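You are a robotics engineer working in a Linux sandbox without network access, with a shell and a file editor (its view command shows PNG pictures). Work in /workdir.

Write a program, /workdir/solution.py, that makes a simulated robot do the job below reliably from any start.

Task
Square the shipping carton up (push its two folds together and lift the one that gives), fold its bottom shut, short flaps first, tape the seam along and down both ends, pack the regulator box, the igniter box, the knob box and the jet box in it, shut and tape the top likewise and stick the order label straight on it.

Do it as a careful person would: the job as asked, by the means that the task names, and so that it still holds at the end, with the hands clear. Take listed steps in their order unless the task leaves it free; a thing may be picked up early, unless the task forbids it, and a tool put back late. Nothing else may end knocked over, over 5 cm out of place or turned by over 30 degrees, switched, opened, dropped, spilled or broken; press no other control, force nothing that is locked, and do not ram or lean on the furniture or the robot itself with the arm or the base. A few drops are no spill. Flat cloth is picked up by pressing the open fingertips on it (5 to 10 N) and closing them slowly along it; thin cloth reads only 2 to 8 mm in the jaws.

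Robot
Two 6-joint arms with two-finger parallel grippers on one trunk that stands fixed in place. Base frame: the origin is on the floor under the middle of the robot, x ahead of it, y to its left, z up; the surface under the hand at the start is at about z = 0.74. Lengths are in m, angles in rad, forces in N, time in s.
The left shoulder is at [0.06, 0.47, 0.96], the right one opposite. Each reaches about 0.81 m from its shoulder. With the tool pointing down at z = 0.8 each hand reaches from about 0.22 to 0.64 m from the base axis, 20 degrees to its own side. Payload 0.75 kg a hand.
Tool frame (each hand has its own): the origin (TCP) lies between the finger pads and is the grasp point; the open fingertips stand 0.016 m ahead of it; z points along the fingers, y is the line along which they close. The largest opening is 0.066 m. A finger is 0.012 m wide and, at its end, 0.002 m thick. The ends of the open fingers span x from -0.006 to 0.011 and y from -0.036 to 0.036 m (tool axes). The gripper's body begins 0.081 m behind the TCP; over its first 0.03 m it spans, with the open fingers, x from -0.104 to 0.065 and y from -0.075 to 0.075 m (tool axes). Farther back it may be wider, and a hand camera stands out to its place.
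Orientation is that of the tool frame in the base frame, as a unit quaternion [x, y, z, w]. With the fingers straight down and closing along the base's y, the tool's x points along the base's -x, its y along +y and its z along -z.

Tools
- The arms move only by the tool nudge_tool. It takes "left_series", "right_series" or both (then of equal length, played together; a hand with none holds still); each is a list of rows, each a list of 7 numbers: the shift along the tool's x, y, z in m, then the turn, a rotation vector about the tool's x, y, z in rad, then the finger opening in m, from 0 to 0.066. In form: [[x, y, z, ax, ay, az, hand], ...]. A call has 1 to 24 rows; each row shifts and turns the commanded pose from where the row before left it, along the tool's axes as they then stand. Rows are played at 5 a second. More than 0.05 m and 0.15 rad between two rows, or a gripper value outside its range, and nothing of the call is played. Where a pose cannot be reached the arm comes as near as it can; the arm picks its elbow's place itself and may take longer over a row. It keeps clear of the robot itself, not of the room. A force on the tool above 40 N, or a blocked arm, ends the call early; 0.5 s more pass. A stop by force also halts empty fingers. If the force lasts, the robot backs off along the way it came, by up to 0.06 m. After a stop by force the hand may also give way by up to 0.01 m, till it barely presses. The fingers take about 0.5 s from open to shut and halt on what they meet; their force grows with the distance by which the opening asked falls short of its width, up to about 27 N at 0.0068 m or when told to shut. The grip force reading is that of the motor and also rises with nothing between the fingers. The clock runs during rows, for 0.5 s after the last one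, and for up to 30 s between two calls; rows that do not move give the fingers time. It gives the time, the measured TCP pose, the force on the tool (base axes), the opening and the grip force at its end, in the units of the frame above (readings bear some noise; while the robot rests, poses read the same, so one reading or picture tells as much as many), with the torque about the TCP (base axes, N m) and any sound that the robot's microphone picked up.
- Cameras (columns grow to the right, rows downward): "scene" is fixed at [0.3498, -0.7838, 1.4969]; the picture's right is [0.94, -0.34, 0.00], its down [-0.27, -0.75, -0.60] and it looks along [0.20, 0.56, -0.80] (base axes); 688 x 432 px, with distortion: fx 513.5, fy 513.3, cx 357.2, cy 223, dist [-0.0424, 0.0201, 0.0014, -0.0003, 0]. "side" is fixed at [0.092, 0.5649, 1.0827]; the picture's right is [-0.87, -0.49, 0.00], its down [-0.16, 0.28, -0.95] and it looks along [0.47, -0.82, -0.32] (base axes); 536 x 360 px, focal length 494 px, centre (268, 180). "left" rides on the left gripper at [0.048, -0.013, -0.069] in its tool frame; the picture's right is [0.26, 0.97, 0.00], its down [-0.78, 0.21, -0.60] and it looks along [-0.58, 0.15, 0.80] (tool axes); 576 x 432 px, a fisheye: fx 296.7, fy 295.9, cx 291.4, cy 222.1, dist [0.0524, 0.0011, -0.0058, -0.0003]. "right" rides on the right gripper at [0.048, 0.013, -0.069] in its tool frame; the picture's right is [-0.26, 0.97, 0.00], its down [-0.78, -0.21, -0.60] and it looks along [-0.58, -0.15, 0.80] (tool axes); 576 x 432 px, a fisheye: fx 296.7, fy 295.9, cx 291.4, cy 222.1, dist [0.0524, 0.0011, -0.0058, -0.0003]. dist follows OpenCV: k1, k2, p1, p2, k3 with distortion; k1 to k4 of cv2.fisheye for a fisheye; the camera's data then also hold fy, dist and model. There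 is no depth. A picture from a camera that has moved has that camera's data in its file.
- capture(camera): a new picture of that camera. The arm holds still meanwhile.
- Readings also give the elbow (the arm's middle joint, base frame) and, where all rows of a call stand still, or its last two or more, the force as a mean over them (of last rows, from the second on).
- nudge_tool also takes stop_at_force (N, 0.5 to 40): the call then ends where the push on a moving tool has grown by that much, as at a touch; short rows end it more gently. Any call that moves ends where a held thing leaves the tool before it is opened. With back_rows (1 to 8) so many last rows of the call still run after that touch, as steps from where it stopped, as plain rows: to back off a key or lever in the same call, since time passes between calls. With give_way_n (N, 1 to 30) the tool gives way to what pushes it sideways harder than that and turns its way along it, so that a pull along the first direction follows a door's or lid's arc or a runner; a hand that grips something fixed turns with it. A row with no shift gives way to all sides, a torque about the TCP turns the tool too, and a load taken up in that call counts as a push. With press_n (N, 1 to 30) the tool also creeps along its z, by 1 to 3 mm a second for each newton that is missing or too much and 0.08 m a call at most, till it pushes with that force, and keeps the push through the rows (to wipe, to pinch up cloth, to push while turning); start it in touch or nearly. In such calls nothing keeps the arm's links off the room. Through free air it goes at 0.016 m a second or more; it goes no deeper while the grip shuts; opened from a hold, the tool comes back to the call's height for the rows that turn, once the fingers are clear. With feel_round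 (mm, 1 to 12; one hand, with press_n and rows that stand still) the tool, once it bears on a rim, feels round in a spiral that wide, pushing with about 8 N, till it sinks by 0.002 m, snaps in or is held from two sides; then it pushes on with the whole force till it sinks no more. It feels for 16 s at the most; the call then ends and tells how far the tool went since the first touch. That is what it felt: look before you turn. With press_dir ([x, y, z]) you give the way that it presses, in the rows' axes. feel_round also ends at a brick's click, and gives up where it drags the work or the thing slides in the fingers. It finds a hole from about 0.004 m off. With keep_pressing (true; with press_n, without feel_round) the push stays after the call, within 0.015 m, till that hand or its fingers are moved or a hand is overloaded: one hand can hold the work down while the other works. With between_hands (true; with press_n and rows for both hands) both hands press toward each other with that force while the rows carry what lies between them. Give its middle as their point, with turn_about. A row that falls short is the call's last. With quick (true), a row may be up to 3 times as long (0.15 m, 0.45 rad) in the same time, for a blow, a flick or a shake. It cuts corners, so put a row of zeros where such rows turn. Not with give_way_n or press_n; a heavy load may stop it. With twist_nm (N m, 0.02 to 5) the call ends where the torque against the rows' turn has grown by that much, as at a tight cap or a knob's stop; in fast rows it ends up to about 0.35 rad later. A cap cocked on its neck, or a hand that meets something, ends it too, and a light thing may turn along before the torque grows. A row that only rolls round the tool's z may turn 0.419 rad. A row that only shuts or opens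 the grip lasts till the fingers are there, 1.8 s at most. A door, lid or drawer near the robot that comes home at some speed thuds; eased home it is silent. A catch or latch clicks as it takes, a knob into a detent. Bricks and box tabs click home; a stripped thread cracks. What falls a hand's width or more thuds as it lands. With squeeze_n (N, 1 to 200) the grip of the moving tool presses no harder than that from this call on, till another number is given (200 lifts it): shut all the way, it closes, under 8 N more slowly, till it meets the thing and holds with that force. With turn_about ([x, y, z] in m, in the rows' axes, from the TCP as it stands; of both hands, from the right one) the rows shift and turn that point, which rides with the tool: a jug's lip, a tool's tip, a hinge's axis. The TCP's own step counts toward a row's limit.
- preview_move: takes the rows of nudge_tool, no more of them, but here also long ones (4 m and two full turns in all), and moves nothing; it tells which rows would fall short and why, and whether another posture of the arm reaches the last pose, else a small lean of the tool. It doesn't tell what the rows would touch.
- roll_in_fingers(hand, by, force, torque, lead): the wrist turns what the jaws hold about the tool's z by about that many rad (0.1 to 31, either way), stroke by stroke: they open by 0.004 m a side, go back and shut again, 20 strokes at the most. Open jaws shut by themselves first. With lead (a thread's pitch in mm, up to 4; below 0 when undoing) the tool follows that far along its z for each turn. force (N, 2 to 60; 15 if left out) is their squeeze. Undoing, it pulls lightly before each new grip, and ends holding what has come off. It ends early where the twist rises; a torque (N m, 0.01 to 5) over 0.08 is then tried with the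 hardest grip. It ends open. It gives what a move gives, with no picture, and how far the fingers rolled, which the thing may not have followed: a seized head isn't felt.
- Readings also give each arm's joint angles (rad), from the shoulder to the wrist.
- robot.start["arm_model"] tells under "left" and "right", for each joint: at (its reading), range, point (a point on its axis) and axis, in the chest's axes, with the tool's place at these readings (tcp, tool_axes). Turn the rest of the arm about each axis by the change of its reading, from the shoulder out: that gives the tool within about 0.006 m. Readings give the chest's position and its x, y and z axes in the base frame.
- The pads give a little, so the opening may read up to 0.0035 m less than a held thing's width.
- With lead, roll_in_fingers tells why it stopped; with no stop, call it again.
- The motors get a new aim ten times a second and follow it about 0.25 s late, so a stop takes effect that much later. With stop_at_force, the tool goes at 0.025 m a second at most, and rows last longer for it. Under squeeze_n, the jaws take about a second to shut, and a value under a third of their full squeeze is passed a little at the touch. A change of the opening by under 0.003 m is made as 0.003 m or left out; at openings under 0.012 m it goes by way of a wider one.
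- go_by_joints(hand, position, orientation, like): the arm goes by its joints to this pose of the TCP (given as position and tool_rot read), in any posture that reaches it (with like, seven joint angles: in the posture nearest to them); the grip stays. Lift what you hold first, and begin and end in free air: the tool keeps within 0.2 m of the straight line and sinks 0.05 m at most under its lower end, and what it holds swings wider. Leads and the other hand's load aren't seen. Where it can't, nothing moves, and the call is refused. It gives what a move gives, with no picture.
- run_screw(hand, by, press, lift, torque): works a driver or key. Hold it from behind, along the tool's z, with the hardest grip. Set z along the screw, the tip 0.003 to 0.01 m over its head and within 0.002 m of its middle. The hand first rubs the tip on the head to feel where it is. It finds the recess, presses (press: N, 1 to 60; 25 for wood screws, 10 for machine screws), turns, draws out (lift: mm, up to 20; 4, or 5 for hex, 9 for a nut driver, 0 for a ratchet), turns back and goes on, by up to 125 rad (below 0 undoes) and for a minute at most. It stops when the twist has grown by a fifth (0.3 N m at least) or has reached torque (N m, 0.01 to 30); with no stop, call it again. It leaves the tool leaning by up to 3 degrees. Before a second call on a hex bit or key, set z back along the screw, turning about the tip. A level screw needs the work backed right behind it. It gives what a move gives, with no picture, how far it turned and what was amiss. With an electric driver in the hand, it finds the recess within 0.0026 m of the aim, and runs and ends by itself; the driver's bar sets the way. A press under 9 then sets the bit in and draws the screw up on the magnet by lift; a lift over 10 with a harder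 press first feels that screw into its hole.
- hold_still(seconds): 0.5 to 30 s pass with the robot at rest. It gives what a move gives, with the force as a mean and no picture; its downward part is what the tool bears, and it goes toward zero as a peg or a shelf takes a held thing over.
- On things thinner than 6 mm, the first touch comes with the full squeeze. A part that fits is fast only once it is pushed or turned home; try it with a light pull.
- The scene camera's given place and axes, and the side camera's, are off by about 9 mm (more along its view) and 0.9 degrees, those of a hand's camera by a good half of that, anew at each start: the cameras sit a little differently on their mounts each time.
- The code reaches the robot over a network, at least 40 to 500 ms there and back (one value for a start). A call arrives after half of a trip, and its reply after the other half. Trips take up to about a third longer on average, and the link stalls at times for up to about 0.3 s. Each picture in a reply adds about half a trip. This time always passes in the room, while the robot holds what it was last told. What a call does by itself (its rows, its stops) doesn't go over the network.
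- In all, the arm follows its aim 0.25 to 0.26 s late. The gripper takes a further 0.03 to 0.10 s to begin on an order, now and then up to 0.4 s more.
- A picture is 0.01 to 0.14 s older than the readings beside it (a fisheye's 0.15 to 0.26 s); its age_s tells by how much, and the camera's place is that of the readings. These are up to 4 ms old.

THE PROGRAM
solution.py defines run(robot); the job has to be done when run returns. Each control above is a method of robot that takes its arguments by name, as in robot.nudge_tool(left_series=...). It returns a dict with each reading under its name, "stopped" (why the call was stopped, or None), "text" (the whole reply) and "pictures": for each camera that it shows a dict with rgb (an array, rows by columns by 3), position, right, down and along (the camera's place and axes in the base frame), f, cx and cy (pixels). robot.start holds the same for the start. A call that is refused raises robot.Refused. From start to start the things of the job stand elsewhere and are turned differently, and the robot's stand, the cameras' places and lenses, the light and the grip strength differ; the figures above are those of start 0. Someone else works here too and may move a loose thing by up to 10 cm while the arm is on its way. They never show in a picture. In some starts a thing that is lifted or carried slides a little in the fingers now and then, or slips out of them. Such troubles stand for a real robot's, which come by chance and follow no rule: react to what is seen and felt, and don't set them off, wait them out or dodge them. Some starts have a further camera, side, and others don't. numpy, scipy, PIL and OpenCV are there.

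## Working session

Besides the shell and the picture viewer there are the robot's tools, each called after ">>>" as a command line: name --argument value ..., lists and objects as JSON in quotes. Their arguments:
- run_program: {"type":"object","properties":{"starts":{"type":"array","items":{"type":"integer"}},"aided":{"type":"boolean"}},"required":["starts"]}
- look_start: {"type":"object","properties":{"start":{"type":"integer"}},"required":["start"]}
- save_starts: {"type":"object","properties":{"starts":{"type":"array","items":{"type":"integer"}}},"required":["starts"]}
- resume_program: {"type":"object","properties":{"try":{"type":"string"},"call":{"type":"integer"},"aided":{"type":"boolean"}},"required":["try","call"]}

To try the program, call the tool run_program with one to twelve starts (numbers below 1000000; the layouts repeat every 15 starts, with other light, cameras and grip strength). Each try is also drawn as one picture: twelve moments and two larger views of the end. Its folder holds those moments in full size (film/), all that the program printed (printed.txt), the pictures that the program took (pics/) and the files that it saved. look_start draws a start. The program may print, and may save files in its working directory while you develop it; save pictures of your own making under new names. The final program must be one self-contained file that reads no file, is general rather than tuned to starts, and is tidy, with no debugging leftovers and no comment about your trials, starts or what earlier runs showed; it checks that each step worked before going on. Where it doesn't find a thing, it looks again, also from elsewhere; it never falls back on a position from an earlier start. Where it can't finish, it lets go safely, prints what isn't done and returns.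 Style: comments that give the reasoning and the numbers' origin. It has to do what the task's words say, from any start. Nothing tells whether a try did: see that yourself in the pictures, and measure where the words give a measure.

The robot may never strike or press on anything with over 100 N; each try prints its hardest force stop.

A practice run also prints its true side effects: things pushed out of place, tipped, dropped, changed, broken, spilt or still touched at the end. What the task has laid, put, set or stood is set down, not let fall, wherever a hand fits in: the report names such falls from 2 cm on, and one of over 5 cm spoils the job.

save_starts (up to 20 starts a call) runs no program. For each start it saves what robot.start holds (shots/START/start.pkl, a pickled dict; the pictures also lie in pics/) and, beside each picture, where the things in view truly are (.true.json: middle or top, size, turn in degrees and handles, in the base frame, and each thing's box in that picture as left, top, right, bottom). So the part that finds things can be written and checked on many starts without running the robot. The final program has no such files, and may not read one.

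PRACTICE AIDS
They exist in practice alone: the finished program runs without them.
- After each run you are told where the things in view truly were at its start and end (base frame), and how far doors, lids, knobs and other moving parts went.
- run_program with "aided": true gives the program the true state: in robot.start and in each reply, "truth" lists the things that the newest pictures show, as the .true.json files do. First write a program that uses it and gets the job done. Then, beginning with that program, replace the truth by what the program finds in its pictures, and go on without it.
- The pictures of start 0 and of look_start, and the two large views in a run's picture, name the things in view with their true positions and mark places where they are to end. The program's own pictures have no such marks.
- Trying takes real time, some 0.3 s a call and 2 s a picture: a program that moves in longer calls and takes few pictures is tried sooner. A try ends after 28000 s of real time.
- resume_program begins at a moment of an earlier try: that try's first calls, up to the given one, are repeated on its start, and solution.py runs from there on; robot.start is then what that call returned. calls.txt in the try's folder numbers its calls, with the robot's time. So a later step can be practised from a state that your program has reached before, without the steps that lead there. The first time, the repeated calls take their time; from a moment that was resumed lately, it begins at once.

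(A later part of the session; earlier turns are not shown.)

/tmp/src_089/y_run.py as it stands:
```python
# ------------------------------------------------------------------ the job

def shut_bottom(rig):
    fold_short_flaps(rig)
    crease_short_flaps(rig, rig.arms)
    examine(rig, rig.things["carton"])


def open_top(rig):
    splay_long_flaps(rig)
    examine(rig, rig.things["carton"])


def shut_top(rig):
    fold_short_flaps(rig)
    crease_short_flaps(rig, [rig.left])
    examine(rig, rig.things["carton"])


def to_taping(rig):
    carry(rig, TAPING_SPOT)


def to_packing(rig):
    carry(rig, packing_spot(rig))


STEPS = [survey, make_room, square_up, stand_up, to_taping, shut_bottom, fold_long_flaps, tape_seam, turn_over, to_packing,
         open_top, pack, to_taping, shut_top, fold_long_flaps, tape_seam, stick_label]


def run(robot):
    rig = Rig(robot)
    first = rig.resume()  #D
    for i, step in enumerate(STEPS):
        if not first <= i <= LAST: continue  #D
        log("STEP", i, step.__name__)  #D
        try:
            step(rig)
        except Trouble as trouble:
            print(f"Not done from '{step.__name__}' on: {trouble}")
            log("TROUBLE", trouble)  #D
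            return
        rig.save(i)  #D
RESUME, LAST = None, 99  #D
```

```bash
cd /workdir; cat src/y_run.py; cat dev/gs.py; cat dev/lg
```

```text
# ------------------------------------------------------------------ the job

def given(*functions, **arguments):
    return [partial(function, **arguments) for function in functions]


# Each step with the check that looks whether it has worked. A check also brings the things' poses up to date.
JOB = [("find the things", survey, lambda rig: rig.edge is not None),
       ("make room", make_room, has_room),
       ("square the carton", square_up, squared),
       ("stand it bottom up", stand_up, stands),
       ("place it for taping", *given(carry, stands_at, spot=taping_spot)),
       ("fold the short bottom flaps", shut_short_flaps, short_flaps_in),
       ("shut and tape the bottom", seal, sealed),
       ("turn the carton over", turn_over, is_upright),
       ("place it for packing", *given(carry, stands_at, spot=packing_spot)),
       ("open its top wide", splay_long_flaps, long_flaps_out),
       *[(f"pack the {name}", *given(pack, packed, name=name)) for name in PACKING],
       ("place it for taping again", *given(carry, stands_at, spot=taping_spot)),
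       ("fold the short top flaps", shut_short_flaps, short_flaps_in),
       ("shut and tape the top", seal, sealed),
       ("stick the label on", stick_label, labelled)]
ATTEMPTS = 5


def accomplish(rig, name, step, check):
    """Do a step until its check holds. Things may be moved or slip meanwhile, so a mishap only leads to a new look."""
    for _ in range(ATTEMPTS):
        try:
            step(rig)
        except Trouble as trouble:
            print(f"Mishap in '{name}': {trouble}")
            log("MISHAP", trouble)  #D
            rig.back_off()
        if check(rig):
            return
        log("AGAIN", name); print("again:", name)  #D
    raise Trouble(f"it did not work in {ATTEMPTS} attempts")


def run(robot):
    rig = Rig(robot)
    first = rig.resume()  #D
    for i, entry in enumerate(JOB):
        if not first <= i <= LAST: continue  #D
        log("STEP", i, entry[0])  #D
        try:
            accomplish(rig, *entry)
        except (Trouble, robot.Refused) as trouble:
            print(f"Gave up: {trouble}. Not done:", "; ".join(name for name, _, _ in JOB[i:]))
            log("TROUBLE", trouble)  #D
            with suppress(Trouble, robot.Refused):
                rig.back_off()
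            return
        rig.save(i)  #D
    rig.rest(*rig.arms)
RESUME, LAST = None, 99  #D
from scipy.optimize import least_squares  #D
def gshow(rig, tag=''):  #D
    T = rig.truth; g = rig.now.get('red tape gun')
    if not g or 'left wall' not in T: return log('   gun unseen', tag)
    GG = getattr(rig,'held',None) or GUN_GRIP; R0 = rig.right.pose[1] @ GG[1].T; c = np.array(g['centre']); hv = np.array(g['handles'][0]) - c
    def res(w):
        M = rot(w) @ R0; return np.r_[(M @ [-0.0932, -0.0181, 0] - hv) * 1000, (np.degrees(np.arccos(M[2, 2])) - g['tilt']) * 2, (M[:, 1] - R0[:, 1]) * 30]
    M = rot(least_squares(res, np.zeros(3)).x) @ R0
    a, b = np.array(T['left wall']['centre']), np.array(T['right wall']['centre']); t = unit(level(a - b)); ca = rig.things['carton']
    t = t * np.sign(t @ ca.t); P = c + M @ ROLLER - level((a + b) / 2, ca.at()[2]); v = -left_of(t)
    P2 = rig.right.pose[0] + R0 @ (ROLLER - GG[0]) - ca.at()
    log('   gun', tag, 'roller', (np.array([P @ t, P @ v, P[2]]) * 1000).round(), 'believed', (np.array([P2 @ ca.t, P2 @ ca.v, P2[2]]) * 1000).round(), 'lean', round(np.degrees(np.arctan2(-M[:, 0] @ t, -M[2, 0]))), 'tilt', round(-np.degrees(M[2,2]),1), 'yaw', round(np.degrees(M[:,2] @ t),1), 'twist', np.degrees(rotvec(R0.T @ M)).round(), 'F', rig.right.force.round())
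_state = Rig.state
def state2(s, tag=''):
    _state(s, tag)
    if s.right.grip == 0 and s.right.gap > 0.012: gshow(s)
Rig.state = state2
#!/usr/bin/env python3
import sys,glob,re,os
d=os.environ.get('RUN') and sorted(glob.glob('/workdir/runs/'+os.environ['RUN']+'*'))[0] or sorted(glob.glob('/workdir/runs/*'))[-1]
calls=[(int(l.split()[0]),float(l.split()[1]),l.split()[3]) for l in open(d+'/calls.txt') if re.match(r'\d+ [\d.]+ s',l)]
for l in open(d+'/log.txt'):
    m=re.match(r'SAVED (\S+) clock ([\d.]+)',l)
    if m: l=f"SAVED {m[1]} {os.path.basename(d)} call {min((c for c in calls if c[2]!='capture'),key=lambda c:abs(c[1]-float(m[2])))[0]}"
    l=re.sub(r' +',' ',l.rstrip()).replace('[ ','[').replace(' ]',']').replace('. ',' ').replace('.]',']').replace('-0 ','0 ').replace('-0]','0]')
    if re.search(sys.argv[1] if len(sys.argv)>1 else '.',l): print(l[:int(sys.argv[2]) if len(sys.argv)>2 else 200])
```

```bash
cd /workdir; dev/cfg "('094',5)" 99 dev/gs.py; cat src/d_motion.py
```

```text
# ------------------------------------------------------------------ motion

OPEN = 0.066
REACH = 0.595   # shoulder to wrist; the arm is straight at 0.606 and weak near it
REST = np.array([-0.1, -0.5, 1.7, 0, 1.3, 0])   # hand drawn in, high, on its own side

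# The hand as balls (x, y, z, radius in the tool frame), after the robot's description:
# the fingers' rail, the depth camera on -x, the fisheye on +x, the motor and the wrist.
BODY = np.array([[0, y, -0.098, 0.02] for y in (-0.055, -0.028, 0, 0.028, 0.055)]
                + [[-0.082, 0, -0.112, 0.028], [-0.045, 0, -0.115, 0.02], [0.044, 0, -0.072, 0.024],
                   [0.04, 0, -0.105, 0.022], [0, 0, -0.135, 0.035], [0, 0, -0.17, 0.04]])
FINGER = np.array([[0, 0.001, 0.011, 0.005], [0, 0.002, 0, 0.006], [0, 0.005, -0.015, 0.008],
                   [0, 0.009, -0.035, 0.012], [0, 0.014, -0.06, 0.018]])


def hand_balls(pose, gap, load=()):
    finger = FINGER + [0, gap / 2, 0, 0]
    balls = np.vstack([BODY, finger, finger * [1, -1, 1, 1], *load])
    return np.column_stack([pose[0] + balls[:, :3] @ pose[1].T, balls[:, 3]])


def clearance(balls, faces):
    """Least distance from any ball to any of the (rectangular) faces."""
    offset = balls[:, None, :3] - faces[:, 0]
    for edge in (faces[:, 1] - faces[:, 0], faces[:, 3] - faces[:, 0]):
        share = np.clip((offset * edge).sum(-1) / ((edge * edge).sum(-1) + 1e-12), 0, 1)
        offset = offset - share[..., None] * edge
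    return (np.linalg.norm(offset, axis=-1) - balls[:, 3:]).min()


def spacing(balls, others):
    return (np.linalg.norm(balls[:, None, :3] - others[:, :3], axis=-1) - balls[:, 3:] - others[:, 3]).min()


def body_clearance(balls):
    """Least distance to the robot's base plate and the arms' feet. The robot halts a hand 6 mm short of them."""
    plate = np.hypot(np.maximum(balls[:, 0] - 0.18, 0), np.maximum(balls[:, 2] - 0.835, 0)) - balls[:, 3]
    return min(plate.min(), spacing(balls, np.array([[*level(p, 0.85), 0.11] for p in SHOULDER.values()])))


def friction_band(side, q):
    """Reading less command at which each joint comes to rest, after turning up and after turning down.

    Friction sets the band's width; the shoulder also sags, the more the farther the hand is out."""
    _, wrist, tcp, _ = links(side, q)
    out = np.linalg.norm(level((wrist + tcp) / 2 - SHOULDER[side])) - 0.39
    middle = np.array([0, 0.2 + 3.2 * out, -0.1, 0, 0.15, 0])
    half = np.array([0.17, 1.0 + 1.4 * out, 0.45, 0.2, 0.25, 0.22])
    return np.radians([middle - half, middle + half])


class Arm:
    """One arm. All poses are true ones: the joints' readings plus the offsets that survey() finds."""

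    def __init__(self, side):
        self.side, self.sign = side, 1 if side == "left" else -1
        self.offset, self.mount_error, self.table_tone = np.zeros(6), np.zeros(6), None
        self.grip, self.held, self.load = OPEN, None, ()   # load: the held thing as balls in the tool frame
        self.way = np.zeros(6, int)   # for each joint: 1 if it last turned downward

    def read(self, reply):
        self.q = np.delete(reply[self.side + "_joint angles"], 2)
        self.gap = reply[self.side + "_finger_gap"]
        self.force = np.array(reply[self.side + "_contact_force"])

    @property
    def pose(self):
        return forward(self.side, self.q + self.offset)

    @property
    def aim(self):
        """Where the hand was last meant to be. What it presses on keeps it from there."""
        return forward(self.side, self.aim_q + self.offset)

    def postures(self, poses, start=None):
        """The ways to pass through all poses without a jump, each as an array of joint readings."""
        if max(np.linalg.norm(p - R[:, 2] * HAND - SHOULDER[self.side]) for p, R in poses) > REACH + 0.008 * (start is not None):
            return []
        if start is None and any(p[0] < 0.36 and body_clearance(hand_balls((p, R), OPEN)) < 0.014 for p, R in poses):
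            return []
        found = []
        for q in inverse(self.side, poses[0]) if start is None else [start + self.offset]:
            chain = []
            for pose in poses:
                q = advance(self.side, q, pose)
                if q is None:
                    break
                chain.append(q - self.offset)
            else:
                margin = 0.06 * (start is None)
                if np.all((chain > RANGE[:, 0] + margin) & (chain < RANGE[:, 1] - margin)):
                    found.append(np.array(chain))
        return found

    def reaches(self, poses):
        """Whether the arm can follow the poses with its wrist well bent forward. Near straight, it whirls."""
        return any(chain[:, 4].min() > 0.25 for chain in self.postures(poses))

    def eased(self, pose):
        """The pose, leaned about its fingertips toward the shoulder just as far as the arm's reach requires."""
        tips = offset(pose, back=-0.016)[0]
        axis = unit(np.cross(pose[1][:, 2], tips - SHOULDER[self.side]))
        for lean in np.arange(0, 45, 0.5):
            leaned = tipped(tips, turn(axis, lean) @ pose[1])
            if np.linalg.norm(offset(leaned, back=HAND)[0] - SHOULDER[self.side]) < REACH - 0.012:
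                return leaned
        return pose

    def balls(self, q):
        elbow, wrist, tcp, R = links(self.side, q + self.offset)
        forearm = [[*(wrist + (elbow - wrist) * s), 0.04] for s in np.linspace(0, 1, 6)]
        return np.vstack([hand_balls((tcp, R), self.grip, self.load), forearm])

    def rows(self, chain):
        """Rows for nudge_tool that lead along joint postures, with the friction allowed for."""
        rows = []
        for q in chain:
            moved = np.abs(q - self.aim_q) > 0.0015
            self.way = np.where(moved, q < self.aim_q, self.way)
            self.aim_q = np.where(moved, q, self.aim_q)
            p, R = forward(self.side, q - friction_band(self.side, q)[self.way, range(6)])
            shift, spin = self.sent[1].T @ (p - self.sent[0]), rotvec(self.sent[1].T @ R)
            shift *= min(1, 0.049 / (np.linalg.norm(shift) + 1e-12))
            spin *= min(1, 0.148 / (np.linalg.norm(spin) + 1e-12))
            self.sent = self.sent[0] + self.sent[1] @ shift, self.sent[1] @ rot(spin)
            rows.append([*map(float, shift), *map(float, spin), float(self.grip)])
        return rows

    def restart(self):
        """Take the reading as the command, as the robot does after a stop."""
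        self.aim_q, self.sent = self.q.copy(), forward(self.side, self.q)

    def settle(self, before):
        """After a move in free air the joints that moved lie at the edge of their friction band.
        Counting from there makes the next move take out whatever miss is left."""
        band, sent = friction_band(self.side, self.q), nearest(self.side, self.sent, self.q)
        lag = np.clip(self.q - (self.q if sent is None else sent), *band)
        lag = np.where((self.q - before) * (1 - 2 * self.way) > 0.006, band[self.way, range(6)], lag)
        self.aim_q, self.sent = self.q.copy(), forward(self.side, self.q - lag)


class Stopped(Trouble):
    """The robot ended a move early."""


class Rig:
    """Both arms, and the things that they have to keep clear of."""

    def __init__(self, robot):
        self.robot, self.things, self.packed, self.fixed, self.heard = robot, {}, {}, ROOM, ""
        self.front = self.edge = None   # where the table ends toward the robot and toward its left
        self.gun_home, self.strip_whole = None, False
        self.left, self.right = self.arms = Arm("left"), Arm("right")
        self.truth = {}  #D
        self.call("hold_still", seconds=0.5)
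        for arm in self.arms:
            arm.restart()

    def call(self, name, **arguments):
        reply = getattr(self.robot, name)(**arguments)
        self.debug(reply)  #D
        self.heard += " ".join(re.findall(r"heard:.*", reply["text"]))
        if "left_joint angles" in reply:
            for arm in self.arms:
                arm.read(reply)
        return reply

    def play(self, chains, touching=()):
        """Lead arms along joint postures, together; the other arm holds still."""
        before = {arm: arm.q.copy() for arm in chains}
        first, stops, count = 0, 0, max(map(len, chains.values())) + 1
        while first < count:
            steps = range(first, min(first + 24, count))
            series = {arm.side + "_series": arm.rows([chains[arm][min(i, len(chains[arm]) - 1)] for i in steps])
                      if arm in chains else [[0.0] * 6 + [float(arm.grip)]] * len(steps) for arm in self.arms}
            reply = self.call("nudge_tool", **series)
            stop = reply["stopped"] or "out of reach" in reply["text"] and "a pose was out of reach"
            first += len(steps)
            if stop:
                self.report(chains, reply)  #D
                log(*[l[:300] for l in reply["text"].split("\n") if "reach" in l or "stopped" in l], [a.q.round(2) for a in chains])  #D
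                for arm in self.arms:
                    arm.restart()
                # The robot also stops when a flap that merely slid between the fingers comes out of them,
                # and when friction in the joints adds to an intended push and the sum reads 40 N.
                row, stops = re.search(r"row (\d+)", stop), stops + 1
                slid = "left the tool" in stop and not any(arm.held for arm in self.arms)
                pushed = "force" in stop and touching
                for arm in self.arms:
                    if "left the tool" in stop and f"{arm.side} hand" in stop:
                        arm.held, arm.load = None, ()
                if not row or stops > 3 or not (slid or pushed):
                    raise Stopped(stop)
                first = steps[0] + int(row[1]) + (4 if pushed else 0)
        self.report(chains, reply)  #D
        for arm in chains:
            if arm not in touching:
                arm.settle(before[arm])

    def follow(self, paths, touching=()):
        """Lead hands along equally many poses, a row to each; more where a joint would have to turn fast."""
        for _ in range(4):
            paths = {arm: path if arm.held or arm.postures(path, arm.aim_q) else list(map(arm.eased, path))
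                     for arm, path in paths.items()}
            chains = {arm: arm.postures(path, arm.aim_q) for arm, path in paths.items()}
            if not all(chains.values()):
                log("NO CHAIN", [(a.side, a.aim_q, p[0][0], p[-1][0]) for a, p in paths.items() if not chains[a]])  #D
                raise Trouble("a hand cannot follow its path")
            fast = np.max([np.abs(np.diff([arm.aim_q, *chains[arm][0]], axis=0)).max(1) for arm in paths], axis=0) > 0.25
            if not fast.any():
                break
            paths = {arm: [p for a, b, more in zip([arm.aim] + path, path, fast) for p in between(a, b, count=1 + more)]
                     for arm, path in paths.items()}
        self.play({arm: chain[0] for arm, chain in chains.items()}, touching)

    def go(self, goals, step=0.02, touching=(), exact=False):
        """Move hands straight to poses. With 'exact', a miss of over 2 mm is taken out afterwards."""
        count = max(len(between(arm.aim, goal, step)) for arm, goal in goals.items())
        self.follow({arm: between(arm.aim, goal, count=count) for arm, goal in goals.items()}, touching)
        if exact and any(np.linalg.norm(arm.pose[0] - goal[0]) > 0.002 for arm, goal in goals.items()):
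            self.go(goals, step, touching)

    def shift(self, moves, **how):
        self.go({arm: (arm.aim[0] + move, arm.aim[1]) for arm, move in moves.items()}, **how)

    def jaws(self, gaps):
        for arm, gap in gaps.items():
            arm.grip = gap
        reply = self.call("nudge_tool", **{arm.side + "_series": [[0.0] * 6 + [float(arm.grip)]] * 3 for arm in self.arms})
        log("jaws", [(a.side[0], round(a.gap * 1000, 1)) for a in gaps], reply["stopped"] or "")  #D
        if reply["stopped"]:
            for arm in self.arms:
                arm.restart()

    def grasp(self, arm, thing, thinnest, thickest, load=()):
        """Shut the jaws and check by their opening that the thing is between them."""
        self.jaws({arm: 0})
        if not thinnest <= arm.gap <= thickest:
            raise Trouble(f"the {thing.name} was not gripped")
        arm.held, arm.load = thing, load

    def release(self, arm, gap):
        arm.held, arm.load = None, ()
        self.jaws({arm: min(gap, OPEN)})

    def back_off(self):
        """After a mishap: lower what is still held until it rests on something, let go, and draw both hands away."""
        for arm in self.arms:
            with suppress(Trouble):
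                while arm.held and TABLE < arm.aim[0][2] > arm.pose[0][2] - 0.012:
                    self.shift({arm: -Z * 0.012}, step=0.004, touching=[arm])
            self.release(arm, arm.gap + 0.02)
        for arm in self.arms:
            with suppress(Trouble):
                self.go({arm: offset(arm.aim, Z * 0.02, 0.05)}, 0.01)
                out = level(arm.aim[0] - SHOULDER[arm.side])
                self.shift({arm: Z * max(1.03 - arm.aim[0][2], 0) - unit(out) * max(np.linalg.norm(out) - 0.52, 0)})
        self.rest(*self.arms)

    def faces(self, *skip):
        skip += self.left.held, self.right.held
        return np.concatenate([self.fixed] + [t.solid() for t in self.things.values() if t not in skip])

    def other(self, arm):
        return self.arms[arm is self.left]

    def room(self, arm):
        """A function that gives how far this arm, in a posture, is from the things and the other arm."""
        faces, others = self.faces(), self.other(arm).balls(self.other(arm).q)

        def free(q):
            balls = arm.balls(q)
            return min(clearance(balls, faces), spacing(balls, others), body_clearance(balls))
        return free

    def travel(self, arm, goal):
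        """Go to a posture through free air, joint by joint, arching over or round what is in the way."""
        if spacing(arm.balls(goal), self.other(arm).balls(self.other(arm).q)) < 0.015:
            self.rest(self.other(arm))
        start, free = arm.aim_q, self.room(arm)
        s, straightest = np.linspace(0, 1, 25), min(0.4, start[2], goal[2]) - 0.001
        need = np.minimum(0.03, np.minimum(free(start) + 0.2 * s, free(goal) + 0.2 * (1 - s)) - 0.004)
        best = -np.inf, None
        for arch in sorted(product((0, -0.3), np.arange(0, -0.9, -0.1), (0, 0.3, -0.3)), key=np.linalg.norm):
            def path(s, arch=arch):
                return start + np.outer(s, goal - start) + np.outer(np.sin(np.pi * s), [*arch, 0, 0, 0])
            margin = min(min(free(q) - n, q[2] - straightest, 3 - q[2]) for q, n in zip(path(s), need))
            best = max(best, (margin, path), key=lambda b: b[0])
            if margin >= 0:
                break
        log("travel", arm.side, goal.round(1), np.round(arch, 1), round(best[0], 3))  #D
        if best[0] < -0.025:
            raise Trouble(f"no free way for the {arm.side} arm")
        fine = best[1](np.linspace(0, 1, 121))
        poses = [forward(arm.side, q) for q in fine]
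        cost = np.cumsum([0] + [max(np.linalg.norm(b[0] - a[0]) / 0.035, np.linalg.norm(rotvec(a[1].T @ b[1])) / 0.13,
                                    np.abs(k - q).max() / 0.15) for a, b, q, k in zip(poses, poses[1:], fine, fine[1:])])
        marks = np.linspace(0, cost[-1], int(cost[-1]) + 3)[1:]
        self.play({arm: best[1](np.interp(marks, cost + np.arange(121) * 1e-9, np.linspace(0, 1, 121)))})
        if np.abs(arm.q - goal).max() > 0.3:
            raise Trouble(f"the {arm.side} arm ended in another posture")

    def choose(self, arm, options):
        """Of options (cost, poses, tag), take the cheapest that the arm can follow.
        Returns its tag and the posture to begin in. A wrist bent backward counts extra."""
        best = np.inf, None, None
        for cost, poses, tag in sorted(options, key=lambda option: option[0]):
            if cost >= best[0]:
                break
            for chain in arm.postures(through(poses, 0.03, 0.15)):
                total = cost + 0.02 * np.abs(chain[0] - arm.q).sum() + 0.5 * (chain[0][4] < 0) + (np.abs(chain[:, 4]).min() < 0.2)
                best = min(best, (total, tag, chain[0]), key=lambda b: b[0])
        if best[2] is None:
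            raise Trouble(f"the {arm.side} hand cannot reach")
        return best[1:]

    def approach(self, arm, options, gap):
        """Choose among options, go to the first pose with the jaws at 'gap', and return the tag."""
        tag, q = self.choose(arm, options)
        arm.grip = gap
        self.travel(arm, q)
        return tag

    def rest(self, *arms):
        for arm in arms:
            if np.abs(arm.q - REST).max() > 0.1:
                self.travel(arm, REST)

    def look(self, arm):
        """A picture from where the hand is, once the soft joints have come to rest."""
        self.call("hold_still", seconds=0.5)
        picture = self.call("capture", camera=arm.side)["pictures"][arm.side]
        self.keep(arm, picture)  #D
        return Shot(arm, picture)

    def view(self, arm, eye, target, roll=0):
        """A picture of a target from about 'eye', with the hand rolled about so far from its easy posture."""
        arm.grip = OPEN
        free, options = self.room(arm), []
        # The fingers fill the picture's lower half, so the target is put 13 degrees above the middle.
        own = frame([-0.39, 0.1 * arm.sign, 0.914], Y)
        for back, extra in product((0, 0.04, 0.08, 0.12), (0, 25, -25, 50, -50)):
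            place = eye + unit(SHOULDER[arm.side] + Z * 0.2 - eye) * back
            gaze = unit(target - place)
            R = turn(gaze, roll + extra) @ frame(gaze, left_of(place - SHOULDER[arm.side])) @ own.T
            pose = place - R @ [0.048, -0.013 * arm.sign, -0.069], R
            options += [(back + abs(extra) / 500, q[0]) for q in arm.postures([pose]) if q[0][4] > 0.2]
        for _, q in sorted(options, key=lambda option: option[0]):
            if free(q) > 0.025:
                self.travel(arm, q)
                return self.look(arm)
        raise Trouble(f"the {arm.side} camera finds no place to look from")

    def debug(self, r):  #D
        self.clock = r.get("clock", getattr(self, "clock", 0))  #D
        self.now = {t["name"].replace("shipping carton ", "").replace("shipping ", ""): t for t in r.get("truth", [])} or getattr(self, "now", {})  #D
        self.truth.update(self.now)  #D
        for l in r["text"].split("\n"):  #D
            if l.startswith("heard"): log("   ", l[:100])  #D
    def report(self, chains, r):  #D
        for a in chains:  #D
            log(round(self.clock), a.side[0], a.pose[0], "miss", ((a.pose[0] - a.aim[0]) * 1000).round(), np.degrees(rotvec(a.pose[1] @ a.aim[1].T)).round(), "F", a.force.round(), "g", round(a.gap * 1000, 1), (r["stopped"] or "")[:90], "SHORT" * ("out of reach" in r["text"]))  #D
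    def state(self, tag=""):  #D
        t = self.now; c = t.get("carton")  #D
        s = " ".join(f"{''.join(w[0] for w in k.split())}={v['now']:.0f}" for k, v in sorted(t.items()) if "now" in v and abs(v["now"]) > 1.5 and k != "back wall")  #D
        if c: log("   >>", tag, c["centre"], c["yaw"], c["tilt"], s, *[(t[k]["centre"], t[k]["yaw"], t[k]["tilt"]) for k in t if k == tag])  #D
    def save(self, name):  #D
        things = {k: (t.pose, t.z, getattr(t, "upright", None)) for k, t in self.things.items()}  #D
        rest = {k: v for k, v in self.__dict__.items() if k not in ("robot", "things", "left", "right", "arms", "packed")}; rest["done"] = list(self.packed)  #D
        pickle.dump((things, rest, [dict(a.__dict__, held=a.held and a.held.name) for a in self.arms]), open(f"state_{name}.pkl", "wb")); log("SAVED", name, "clock", self.clock)  #D
    def resume(self):  #D
        if not RESUME: return 0  #D
        found = [pickle.load(open(f, "rb")) for run in RESUME[0].split() for f in glob.glob(f"/workdir/runs/{run}*/state_{RESUME[1]}.pkl")]  #D
        things, rest, arms = min(found, key=lambda d: abs(d[1]["clock"] - self.clock) + 10 * np.abs(d[2][0]["q"] - self.left.q).sum() + 10 * np.abs(d[2][1]["q"] - self.right.q).sum())  #D
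        if abs(rest["clock"] - self.clock) > 4: raise SystemExit(f"wrong call: clock {self.clock} for {rest['clock']}")  #D
        self.__dict__.update(rest)  #D
        for a, d in zip(self.arms, arms): a.__dict__.update(d); a.load = a.load or ()  #D
        self.things = rebuild(things); self.packed = {n: Box(n) for n in BOXES if n not in self.things}  #D
        for a in self.arms: a.held = self.things.get(a.held) if isinstance(a.held, str) else None  #D
        return RESUME[2] if len(RESUME) > 2 else RESUME[1] + 1  #D
    def keep(self, arm, picture):  #D
        self.count = getattr(self, "count", 0) + 1  #D
        log("shot", self.count, arm.side, arm.q.round(2))  #D
        pickle.dump(dict(side=arm.side, q=arm.q.copy(), pic=picture, truth=self.now, offset=arm.offset, mount=arm.mount_error, tone=arm.table_tone, things={k: (t.pose, t.z, getattr(t, 'upright', None)) for k, t in self.things.items()}), open(f"shot_{self.count:03d}.pkl", "wb"))  #D
def rebuild(things):  #D
    out, fresh = {}, {e[0].name: e[0] for e in wanted()}  #D
    for k, (pose, z, upright) in things.items():  #D
        t = fresh[k] if len(pose) == 3 else Thing("carton", "card", lying, pose, detail=20) if len(pose) == 4 else Carton(upright, pose, 0)  #D
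        t.pose, t.z, out[k] = np.array(pose), z, t  #D
    return out  #D
```

>>> resume_program --try "094_start1" --call 196 --aided true

```text
start 1: the program ran to its end; ended at 1343 s after 429 calls; force stops 0; side effects: none; picture: runs/096_start1/film.png
truly, at the start (base frame, m): shipping carton middle [0.404, -0.049, 0.742], turned -91.0 degrees; regulator box middle [0.357, 0.283, 0.759], turned -21.0 degrees; shipping carton inside top [0.36, -0.048, 0.828], turned -91.0 degrees; igniter box middle [0.485, 0.325, 0.755], turned 178.0 degrees; knob box middle [0.428, 0.171, 0.759], turned 69.0 degrees; jet box middle [0.328, 0.143, 0.753], turned 31.0 degrees; order label middle [0.567, 0.304, 0.815], turned -99.0 degrees; shipping carton left bottom flap middle [0.315, -0.011, 0.749], turned to 0.0 degrees (shut 90.0, open 0.0); shipping carton front bottom flap middle [0.311, -0.046, 0.742], turned to 0.0 degrees (shut 90.0, open 0.0); shipping carton left wall middle [0.405, -0.013, 0.749], turned to 2.0 degrees (shut 90.0, open 0.0); shipping carton back bottom flap middle [0.307, -0.216, 0.752], turned to 0.0 degrees (shut 90.0, open 0.0); shipping carton left top flap middle [0.495, -0.016, 0.749], turned to 0.0 degrees (shut 90.0, open 0.0); shipping carton back wall middle [0.4, -0.218, 0.752], turned to 178.0 degrees (shut 90.0, open 0.0); shipping carton front top flap middle [0.498, -0.051, 0.742], turned to 0.0 degrees (shut 90.0, open 0.0); shipping carton right bottom flap middle [0.31, -0.251, 0.745], turned to -0.0 degrees (shut 90.0, open 0.0); shipping carton right wall middle [0.4, -0.254, 0.745], turned to 2.0 degrees (shut 90.0, open 0.0)
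truly, at the end (base frame, m): shipping carton middle [0.449, 0.059, 0.792], turned -25.0 degrees; regulator box middle [0.474, -0.046, 0.766], turned 66.0 degrees; shipping carton inside top [0.413, -0.02, 0.748], turned -25.0 degrees; igniter box middle [0.477, -0.045, 0.8], turned -114.0 degrees; knob box middle [0.403, 0.013, 0.765], turned 153.0 degrees; jet box middle [0.41, -0.015, 0.795], turned -23.0 degrees; order label middle [0.567, 0.304, 0.815], turned -99.0 degrees; rack post middle [0.489, 0.543, 0.806], turned -90.0 degrees
truly, parts that move: shipping carton left bottom flap turns from 90 (shut) to 0 (open) degrees: 0 at the start, 0 to 157.9 on the way, 89.7 at the end; shipping carton front bottom flap turns from 90 (shut) to 0 (open) degrees: 0 at the start, -2.5 to 90.3 on the way, 89.9 at the end; shipping carton left wall turns from 90 (shut) to 0 (open) degrees: 2 at the start, 2 to 135 on the way, 87.7 at the end; shipping carton back bottom flap turns from 90 (shut) to 0 (open) degrees: 0 at the start, -1.6 to 90.4 on the way, 89.9 at the end; shipping carton left top flap turns from 90 (shut) to 0 (open) degrees: 0 at the start, -4.1 to 160 on the way, 93.3 at the end; shipping carton back wall turns from 90 (shut) to 0 (open) degrees: 178 at the start, 45 to 178 on the way, 92.3 at the end; shipping carton front top flap turns from 90 (shut) to 0 (open) degrees: 0 at the start, -94.8 to 1.5 on the way, -50.6 at the end; shipping carton right bottom flap turns from 90 (shut) to 0 (open) degrees: -0 at the start, -0 to 159.3 on the way, 89.7 at the end
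Mishap in 'pack the jet box': the jet box is not where it was
again: pack the jet box
Mishap in 'pack the jet box': the jet box is not where it was
again: pack the jet box
Mishap in 'pack the jet box': the jet box is not where it was
again: pack the jet box
Mishap in 'shut and tape the top': a hand cannot follow its path
Gave up: the right camera finds no place to look from. Not done: shut and tape the top; stick the label on
```

```bash
cd /workdir; dev/lg 'STEP|stroke|taped|MISHAP|AGAIN|TROUBLE|SAVED|gun |roller|NO CHAIN' 170
```

```text
STEP 6 shut and tape the bottom
 locate tape gun [0.93 96] [0.529 -0.419 19.867] moved [0.725 -1.695 0.241]
 locate tape gun [0.87 119] [0.529 -0.419 19.633] moved [-0.227 -0.073 -0.234]
SAVED gun 096_start1 call 225
 roller 30 -5 seam -2 tilt 10.7 0.78 47 0.26
 gun roller [-106 36 44] believed [-107 30 38] lean -15 tilt 12.1 yaw 2.9 twist [0 2 0] F [4 1 -4]
 roller 4 1 seam -2 tilt 1.1 0.89 46 0.27
 gun roller [-110 8 50] believed [-112 7 46] lean -14 tilt 2.1 yaw 0.3 twist [0 1 0] F [9 3 -1]
 roller -2 -1 seam -2 tilt 1.1 0.9 46 0.26
 gun roller [-111 1 46] believed [-109 0 43] lean -14 tilt 0.9 yaw 0.3 twist [0 0 0] F [3 1 -7]
 gun roller [-150 1 33] believed [-150 0 31] lean -23 tilt 0.8 yaw -1.0 twist [-1 0 0] F [-13 -2 -9]
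 gun roller [-134 -1 -40] believed [-119 -4 -32] lean -19 tilt 1.1 yaw 0.7 twist [0 1 6] F [16 -2 -3]
 gun roller [-131 -2 3] believed [-116 -4 11] lean -18 tilt 1.0 yaw 0.3 twist [0 1 6] F [-6 -5 -7]
 gun roller [-115 1 13] believed [-116 -3 11] lean -8 tilt -0.2 yaw 0.6 twist [0 1 0] F [11 2 5]
 gun roller [-50 3 12] believed [-51 -2 10] lean 3 tilt -0.0 yaw 0.0 twist [0 1 0] F [7 4 4]
 gun roller [22 4 12] believed [18 -2 9] lean 9 tilt 0.1 yaw -0.4 twist [0 1 0] F [6 6 4]
 gun roller [114 3 11] believed [110 -3 8] lean 20 tilt -0.9 yaw -0.9 twist [-1 0 0] F [-1 -8 0]
 gun roller [159 4 -10] believed [152 -1 -12] lean 59 tilt 0.0 yaw -0.8 twist [-1 0 0] F [3 -14 -5]
 gun roller [135 3 -25] believed [116 -1 -13] lean 51 tilt 1.9 yaw 0.5 twist [1 0 -6] F [-5 16 -3]
 gun roller [135 3 -37] believed [113 -1 -23] lean 51 tilt 2.8 yaw 1.4 twist [2 -1 -7] F [-4 6 -1]
 gun roller [135 4 -55] believed [113 0 -40] lean 50 tilt 2.8 yaw 1.4 twist [2 -1 -7] F [-5 5 0]
 gun roller [174 1 -48] believed [166 -4 -49] lean 7 tilt 0.0 yaw -0.1 twist [0 0 -2] F [1 7 -2]
 gun roller [244 3 -50] believed [239 -5 -50] lean 9 tilt 1.0 yaw 0.0 twist [0 1 -1] F [-1 -9 -8]
stroke rip, rip | rip, rip rip, rip rip, rip, rip | rip |
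taped [1 1 0.91] True
SAVED 6 096_start1 call 284
STEP 7 turn the carton over
SAVED 7 096_start1 call 304
STEP 8 place it for packing
SAVED 8 096_start1 call 319
STEP 9 open its top wide
SAVED 9 096_start1 call 332
STEP 10 pack the regulator box
SAVED 10 096_start1 call 359
STEP 11 pack the igniter box
SAVED 11 096_start1 call 384
STEP 12 pack the knob box
SAVED 12 096_start1 call 410
STEP 13 pack the jet box
MISHAP the jet box is not where it was
AGAIN pack the jet box
MISHAP the jet box is not where it was
AGAIN pack the jet box
MISHAP the jet box is not where it was
AGAIN pack the jet box
SAVED 13 096_start1 call 512
STEP 14 place it for taping again
SAVED 14 096_start1 call 525
STEP 15 fold the short top flaps
SAVED 15 096_start1 call 551
STEP 16 shut and tape the top
 locate tape gun [0.93 87] [0.536 -0.414 20.352] moved [6.958 4.176 0.719]
 locate tape gun [0.85 120] [0.535 -0.415 20.154] moved [-0.428 -0.256 -0.198]
SAVED gun 096_start1 call 589
NO CHAIN [('right', array([0.4 , 0.833, 0.628, 0.84 , 1.234, -0.852]), array([0.589, -0.094, 1.052]), array([0.576, -0.135, 1.155]))]
MISHAP a hand cannot follow its path
TROUBLE the right camera finds no place to look from
```

View /workdir/runs/096_start1/film.png

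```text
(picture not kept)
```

```bash
cd /workdir; cat src/g_flaps.py src/i_boxes.py
```

```text
# ------------------------------------------------------------ folding flaps
# A flap bent to an angle comes back to about 0.7 of it less 19 degrees. The empty carton slides
# at a touch, so opposite flaps are always folded together, the left hand taking those at +t and +v.

def short_flap_pose(carton, arm, angle, radius, roll, across=0.0):
    """The hand with its outer fingertip behind its short flap, 'radius' from the hinge."""
    out = carton.t * arm.sign
    point = carton.at(0.119 * arm.sign, across * arm.sign, -0.005) + (Z * cos(angle) - out * sin(angle)) * radius
    return arm.eased(tipped(point, frame(-out * sin(roll) - Z * cos(roll), out, carton.v), arm.grip, out))


def long_flap_axes(carton, arm, roll, lean):
    """The hands lean apart along the seam, and by 'roll' away from it."""
    out, side = carton.v * arm.sign, carton.t * arm.sign
    return frame(-out * sin(roll) - (Z * cos(lean) + side * sin(lean)) * cos(roll), out, -side)


def long_flap_pose(carton, arm, angle, radius, roll=10, lean=35, stagger=1):
    """The hand with its outer fingertip behind its long flap. Staggered along the seam, the hands can pass each other."""
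    out = carton.v * arm.sign
    point = carton.at(stagger * (0.03 * arm.sign - 0.018), 0.087 * arm.sign, -0.002) + (Z * cos(angle) - out * sin(angle)) * radius
    return arm.eased(tipped(point, long_flap_axes(carton, arm, roll, lean), arm.grip, out))


def sweep(rig, arms, pose, first, last):
    """Lead hands through pose(arm, angle) from one angle to another."""
    angles = np.linspace(first, last, int(abs(last - first) / 4) + 2)
    rig.follow({arm: [pose(arm, angle) for angle in angles] for arm in arms}, arms)
    rig.state(last)  #D


def hover(rig, arms, pose, angles, gap):
    """Bring hands down to the first of their poses, in postures that reach them all."""
    for arm in arms:
        arm.grip = gap
        poses = [pose(arm, angle) for angle in angles]
        rig.approach(arm, [(0, [arm.eased(offset(poses[0], Z * 0.06))] + poses, None)], gap)
    rig.go({arm: pose(arm, angles[0]) for arm in arms}, exact=True)


def fold_short_flaps(rig):
    """Fold both short flaps in. Going down between the long flaps they square the tube;
    where it is askew, they are pushed nearer to its sharp corners, which helps."""
    carton = rig.things["carton"]
    last = {rig.left: 120, rig.right: 100 if carton.upright else 120}   # The goods lie under the right one.

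    def pose(arm, angle):
        angle = min(angle, last[arm])
        return short_flap_pose(carton, arm, angle, np.interp(angle, (90, 120), (0.066, 0.04)),
                               np.interp(angle, (80, 125), (30, 15)), (carton.pose[3] - 90) * 0.001)

    hover(rig, rig.arms, pose, range(-12, 121, 11), 0.04)
    sweep(rig, rig.arms, pose, -10, 50)
    sweep(rig, rig.arms, pose, 50, 120)
    sweep(rig, rig.arms, pose, 120, 45)
    rig.go({arm: arm.eased(offset(arm.aim, Z * 0.05)) for arm in rig.arms})
    carton.pose[[3, 5, 7]] = 90, 0.7 * last[rig.left] - 19, 0.7 * last[rig.right] - 19


def crease_short_flaps(rig, arms):
    """Pinch short flaps back against the inside of their walls. They then stay down by themselves."""
    carton = rig.things["carton"]

    def pose(arm, depth):
        out = carton.t * arm.sign
        point = carton.at(0.132 * arm.sign, -0.015, -0.005 - depth)
        return arm.eased(tipped(point, frame(-out * sin(5) - Z * cos(5), out, carton.v), arm.grip, out))

    hover(rig, arms, pose, (-0.045, 0.035), 0.064)
    for gap, depth in ((0.064, 0.035), (0.045, 0.035), (0.03, 0.035), (0.02, 0.035), (0.014, 0.035), (0.064, 0.035), (0.064, -0.09)):
        for arm in arms:
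            arm.grip = gap
        rig.go({arm: pose(arm, depth) for arm in arms}, 0.002 if gap < 0.064 else 0.006, arms)
        rig.state(gap)  #D
    carton.pose[[6 - arm.sign for arm in arms]] = 87


def shut_short_flaps(rig):
    fold_short_flaps(rig)
    crease_short_flaps(rig, [rig.left] if rig.things["carton"].upright else rig.arms)


def short_flaps_in(rig):
    """A short flap that has stayed up shows in the carton's outline."""
    carton = rig.things["carton"]
    folded = carton.altered([5, 7], (87, 51 if carton.upright else 87))
    guesses = folded, folded.altered(5, 5), folded.altered(7, 5), folded.altered([5, 7], 5)
    return examine(rig, *guesses)[0].pose[[5, 7]].min() > 30


def splay_long_flaps(rig):
    """Bend the long flaps outward, to make room for the hand that packs. Pushes in one line do not turn the carton."""
    carton = rig.things["carton"]

    def pose(arm, angle):
        return long_flap_pose(carton, arm, angle, 0.062, 0, 25, 0)

    hover(rig, rig.arms, pose, range(14, -60, -12), 0)
    sweep(rig, rig.arms, pose, 14, -58)
    sweep(rig, rig.arms, pose, -58, -5)
    rig.shift({arm: Z * 0.08 for arm in rig.arms})
    carton.pose[[4, 6]] = -22


def long_flaps_out(rig):
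    carton = rig.things["carton"]
    return examine(rig, carton.altered([4, 6], -22), carton.altered([4, 6], 0))[0].pose[[4, 6]].max() < -10


def fold_long_flaps(rig):
    """Fold the long flaps over the short ones, and leave the left hand holding both down."""
    carton, (left, right) = rig.things["carton"], rig.arms

    def pose(arm, angle):
        return long_flap_pose(carton, arm, angle, np.interp(angle, (40, 90), (0.066, 0.053)))

    def holding_down(arm, up):
        return arm.eased(tipped(carton.at(-0.072, -0.045, up), long_flap_axes(carton, arm, 0, 45)))

    if carton.upright:
        # The right short flap cannot be creased over the goods. So the right hand holds it down on them until
        # the first long flap lies on it. Either hand's push keeps the carton from sliding under the other's.
        hover(rig, [right], holding_down, (0.06, -0.04), 0)
        rig.go({right: holding_down(right, -0.04)}, 0.006, [right])
        rig.state()  #D
        for arm in rig.arms:
            hover(rig, [arm], pose, range(-36, 99, 11), 0)
            sweep(rig, [arm], pose, -32, 98)
            if arm is left:
                rig.go({right: offset(right.aim, Z * 0.06, 0.06)}, 0.01)
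                carton.pose[[4, 7]] = 90
    else:
        hover(rig, rig.arms, pose, range(-12, 99, 11), 0.04)
        sweep(rig, rig.arms, pose, -8, 40)
        sweep(rig, rig.arms, pose, 40, 98)
    for left.grip, roll in ((0.02, 10), (0.04, 10), (OPEN, 10), (OPEN, 0))[2 * (not carton.upright):]:
        rig.go({left: long_flap_pose(carton, left, 98, 0.053, roll)}, 0.004, [left])
    rig.go({right: offset(right.aim, Z * 0.03, 0.08)})
    rig.go({left: tipped(carton.at(0.012, 0.004, -0.016), long_flap_axes(carton, left, 0, 35))}, 0.008, [left])
    rig.state()  #D
    carton.pose[4:] = 90
# ---------------------------------------------------------------- the boxes

# Two stacks on the seam's line, clear of the left short flap's swing (which comes within 0.04 of the middle).
# For each box: its place along the seam, the box below, and whether it lies across the seam.
PACKING = {"regulator box": (-0.065, None, 0), "igniter box": (-0.066, "regulator box", 0),
           "knob box": (0.014, None, 0), "jet box": (0.008, "knob box", 1)}


def box_grip(box, quarter, tilt, slide=0.0):
    """A grip on a box's upper 20 mm, as a tool pose in the box's own axes. The hand leans by 'tilt' toward its bulky side."""
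    a = heading(90 * quarter)
    point = Z * max(box.size[2] - 0.02, 0.01) + a * slide
    return tipped(point, frame(-Z * cos(tilt) - a * sin(tilt), left_of(a), a))


def box_grips(box):
    """All grips that the jaws are wide enough for, the plainest first."""
    grips = [(abs(tilt) / 60 + abs(slide) * 20, box_grip(box, quarter, tilt, slide))
             for quarter, tilt, slide in product(range(4), (0, 15, -15, 30, -30, 45, -45, -53), (0, 0.022, -0.022))
             if box.size[1 - quarter % 2] < 0.06 and abs(slide) < box.size[quarter % 2] / 2 - 0.015]
    return [grip for _, grip in sorted(grips, key=lambda g: g[0])]


def holding(grip, pose, z=TABLE):
    """The hand's pose while it holds a box at a pose."""
    return level(pose, z) + turn(Z, pose[2]) @ grip[0], turn(Z, pose[2]) @ grip[1]


def way_to(grip, pose):
    """The hand's way down to a box on the table. It runs along the fingers, and so also under the label."""
    end = holding(grip, pose)
    return [offset(end, Z * 0.015, 0.085), offset(end, Z * 0.015), end]


def usable(arm, way, faces, least=0.008):
    """Whether the open hand can follow a way, with its wrist bent forward, and keeps clear of some faces."""
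    return arm.reaches(way) and min(clearance(hand_balls(pose, OPEN), faces) for pose in way) > least


def surroundings(rig, *skip):
    """Faces of all but the table top and the things to skip."""
    return rig.faces(*skip)[1:]


def packing_ways(rig, box, carton):
    """Grips for packing a box, each with the hand's way down into the carton, the roomiest first.
    The jaws shut across the seam, for the hand is narrow enough only that way."""
    along, below, across = PACKING[box.name]
    z = TABLE + 2 * CARD + ({**rig.things, **rig.packed}[below].size[2] if below else 0)
    found = []
    for half_turn, lean in product((0, 180), range(5, 41, 5)):
        grip = box_grip(box, across, lean * cos(half_turn))
        end = holding(grip, [*carton.at(along)[:2], carton.pose[2] + half_turn - 90 * across], z)
        way = [offset(end, level(-0.35 * along * carton.t, 0.955 - z)), offset(end, Z * 0.03), end]
        if rig.left.reaches(way):
            room = min(clearance(hand_balls(pose, OPEN)[:len(BODY)], carton.faces()) for pose in through(way))
            found.append((room, grip, way))
    found.sort(key=lambda entry: -entry[0])
    return [(grip, way) for room, grip, way in found if room > min(0.01, found[0][0] - 0.001)]


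def take_box(rig, arm, box, grip):
    rig.approach(arm, [(0, way_to(grip, box.pose), None)], OPEN)
    confirm(rig, arm, box)
    # The widest box leaves 5 mm on each side. A finger that lands on its top would tip it over as the jaws shut.
    for aside in (0, 0.004, -0.004):
        way = [offset(pose, pose[1][:, 1] * aside) for pose in way_to(grip, box.pose)]
        rig.go({arm: offset(way[1], back=0.018)}, exact=True)
        rig.follow({arm: through([arm.aim] + way[1:], 0.006)})
        if arm.pose[0][2] < way[2][0][2] + 0.008:
            break
        rig.shift({arm: Z * 0.02})
    else:
        raise Trouble(f"the fingers do not get round the {box.name}")
    width, ends = np.abs(grip[1][:, 1] @ box.size), (box.size[0] - box.size[1]) / 2
    rig.grasp(arm, box, width - 0.006, width + 0.004,
              [[*(grip[1].T @ ([x, 0, box.size[2] / 2] - grip[0])), 0.033] for x in (-ends, ends)])
    rig.follow({arm: through(way[::-1], 0.012)})


def put_box(rig, arm, way):
    """Set the held box down at the end of a way and withdraw along it."""
    rig.approach(arm, [(0, way, None)], 0)
    rig.go({arm: way[0]}, exact=True)
    rig.go({arm: way[1]}, 0.012, exact=True)
    rig.go({arm: offset(way[2], -Z * 0.002)}, 0.004, [arm])
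    rig.state(arm.held.name)  #D
    rig.release(arm, arm.gap + 0.016)
    rig.follow({arm: through(way[::-1], 0.012)})


def bring_box(rig, arm, box, grip, way):
    """Take a box to the end of a way. If that fails with the box in hand, it is put back where it lay."""
    rig.rest(rig.other(arm))
    take_box(rig, arm, box, grip)
    try:
        put_box(rig, arm, way)
    finally:
        if arm.held:
            put_box(rig, arm, way_to(grip, box.pose))


def packable(rig, box, pose, ways, faces, least=0.005):
    """Of the packing ways, one whose grip the left hand can take on a box at a pose: that pose
    (a box looks alike from several sides), the grip and the way. None if there is none."""
    for (grip, way), spin in product(ways, range(0, 360, box.symmetry)):
        if usable(rig.left, way_to(grip, pose + [0, 0, spin]), faces, least):
            return pose + [0, 0, spin], grip, way
    return None


def new_place(rig, arm, box, near, good):
    """A move (arm, box, grip, pose) to the free spot nearest to 'near' that is good(pose), or None."""
    faces = surroundings(rig, box)
    # The balls are larger than the fingers, so a box that is hemmed in may still be taken where they just touch.
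    for least in (0.005, 0.001, -0.003):
        grips = [grip for grip in box_grips(box) if usable(arm, way_to(grip, box.pose), faces, least)]
        if grips:
            break
    spots = np.array(list(product(np.arange(rig.front + 0.03, 0.63, 0.015), np.arange(-0.03, rig.edge - 0.02, 0.015), range(0, 180, 30))))
    for pose in sorted(spots, key=lambda p: np.linalg.norm(p[:2] - near[:2])) if grips else ():
        foot = box.rim(pose)[0, :, ::3].reshape(-1, 3)
        if (foot[:, 0].min() > rig.front + 0.005 and foot[:, 1].max() < rig.edge - 0.005
                and clearance(np.pad(foot + Z * 0.01, ((0, 0), (0, 1))), faces) > 0.016 and good(pose)):
            for grip, spin in product(grips, range(0, 360, box.symmetry)):
                if usable(arm, way_to(grip, pose + [0, 0, spin]), faces):
                    return arm, box, grip, pose + [0, 0, spin]
    return None


def move_box(rig, arm, box, grip, pose):
    log("park", box.name, arm.side, box.pose, "->", pose)  #D
    bring_box(rig, arm, box, grip, way_to(grip, pose))
    box.pose = pose
    confirm(rig, arm, box)


def loose_boxes(rig):
    return [rig.things[name] for name in PACKING if name in rig.things]


def review_boxes(rig):
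    """Bring the boxes on the table up to date. One that has slipped may lie on another side, if that fits much better."""
    middle = np.mean([box.centre for box in loose_boxes(rig)], axis=0)
    shots = [rig.view(rig.left, middle + [-0.06, 0.05, 0.33], middle)]
    for box in loose_boxes(rig):
        was = box.pose.copy()
        if locate(shots, box) and np.linalg.norm((box.pose - was)[:2]) < 0.006 and refine(shots, box)[0] > 0.7:
            continue
        guesses, views = [Box(box.name, up) for up in range(3)], list(shots)
        for eye in ([-0.16, -0.02, 0.26], [-0.02, 0.16, 0.26], [0, 0, 0.4]):
            views.append(rig.view(rig.left, box.centre + eye, box.centre))
            merits = [merit(find(views, guess, BOX_ZONE)) * (1.2 if guess.size == box.size else 1) for guess in guesses]
            log("   sides", box.name, np.round(merits))  #D
            if max(merits):
                rig.things[box.name] = guesses[np.argmax(merits)]
                break
        else:
            raise Trouble(f"the {box.name} is not to be seen")


def arrangement(rig, boxes, carton, keep_out):
    """Moves after which the boxes lie clear of some balls and can be packed in their order.
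    Where the table is crowded, the nearest spots may lead to a dead end; then others are drawn by lot."""
    ways = {box: packing_ways(rig, box, carton) for box in boxes}
    start, lots = [box.pose for box in boxes], np.random.default_rng(0)

    def ready(box, pose, margin):
        if clearance(keep_out, box.faces(pose)) < margin:
            return False
        faces = np.concatenate([surroundings(rig, rig.things["carton"], *boxes[:boxes.index(box) + 1]), carton.faces()])
        return all(packable(rig, box, pose + [0, 0, miss * margin], ways[box], faces, 0.005 + margin) for miss in (0, -600, 600))

    def moves(waiting, near):
        for box in waiting:
            yield new_place(rig, rig.left, box, near(box), lambda pose: ready(box, pose, 0.005))
        for box in waiting:   # What the left hand cannot get at, the right one passes over.
            faces = surroundings(rig, box)
            if not any(usable(rig.left, way_to(grip, box.pose), faces, 0.005) for grip in box_grips(box)):
                yield new_place(rig, rig.right, box, box.pose, lambda pose: usable(rig.left, way_to(box_grip(box, 0, 15), pose), faces, 0.015))
        for box in boxes:   # A box that is well placed may still be in another's way.
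            if box not in waiting:
                yield new_place(rig, rig.left, box, near(box), lambda pose: np.linalg.norm((pose - box.pose)[:2]) > 0.06 and ready(box, pose, 0.005))

    for attempt in range(12):
        plan = []
        for _ in range(8):
            waiting = [box for box in (lots.permutation(boxes) if attempt else boxes) if not ready(box, box.pose, 0)]
            move = waiting and next(filter(None, moves(waiting, lambda box: box.pose[:2] + lots.normal(0, 0.1 * (attempt > 0), 2))), None)
            if not move:
                break
            plan.append(move)
            move[1].pose = move[3]
        for box, pose in zip(boxes, start):
            box.pose = pose
        log("arrangement", attempt, len(plan), len(waiting))  #D
        if not waiting:
            return plan
    raise Trouble("the boxes cannot be laid ready")


def clearing_moves(rig):
    """Moves for the boxes that lie where the carton or the hands will go."""
    place = squaring_place(rig)
    lean = squaring_lean(rig, place)
    rims = [flat_carton(pose).rim()[..., ::2, :] for pose in np.linspace(rig.things["carton"].pose, place, 4)]
    keep_out = np.vstack([[[*level(centre, TABLE + 0.02), 0.165] for centre in (PIVOT, packing_spot(rig))],
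                          np.pad(np.reshape(rims, (-1, 3)), ((0, 0), (0, 1)), constant_values=0.015),
                          hand_balls(stop_pose(place, lean, 30, OPEN), OPEN) + [0, 0, 0, 0.012],
                          hand_balls(stop_pose(place, lean, 52, 0), 0) + [0, 0, 0, 0.012]])
    carton = Carton(True, packing_spot(rig), COURSE, 90, (-22, 0, -22, 0))
    return arrangement(rig, loose_boxes(rig), carton, keep_out)


def make_room(rig):
    for move in clearing_moves(rig):
        move_box(rig, *move)


def has_room(rig):
    review_boxes(rig)
    return not clearing_moves(rig)


def pack(rig, name):
    box, carton = rig.things[name], rig.things["carton"]
    for move in arrangement(rig, loose_boxes(rig), carton, np.zeros((1, 4))):
        move_box(rig, *move)
    how = packable(rig, box, box.pose, packing_ways(rig, box, carton), surroundings(rig, box), 0.002)
    if not how:
        raise Trouble(f"the {name} cannot be packed from where it lies")
    box.pose, grip, way = how
    bring_box(rig, rig.left, box, grip, way)


def packed(rig, name):
    """Whether the box's colour shows inside the carton. Its label may take up half of its top."""
    box, (carton, _) = rig.things[name], examine(rig, rig.things["carton"])
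    shot = rig.view(rig.left, carton.at(0.04, 0.01, 0.2), carton.centre)
    inside = grid(np.arange(-0.11, 0.11, 0.002), np.arange(-0.075, 0.075, 0.002), 0) @ carton.axes.T + carton.centre
    area = (sample(shot.colour(box.colour), shot.pixels(inside)) > 0.5).sum() * 0.002**2
    log("packed", name, round(area / (box.size[0] * box.size[1]), 2))  #D
    if area > 0.2 * box.size[0] * box.size[1]:
        rig.packed[name] = rig.things.pop(name)
    else:
        review_boxes(rig)
    return name in rig.packed
```

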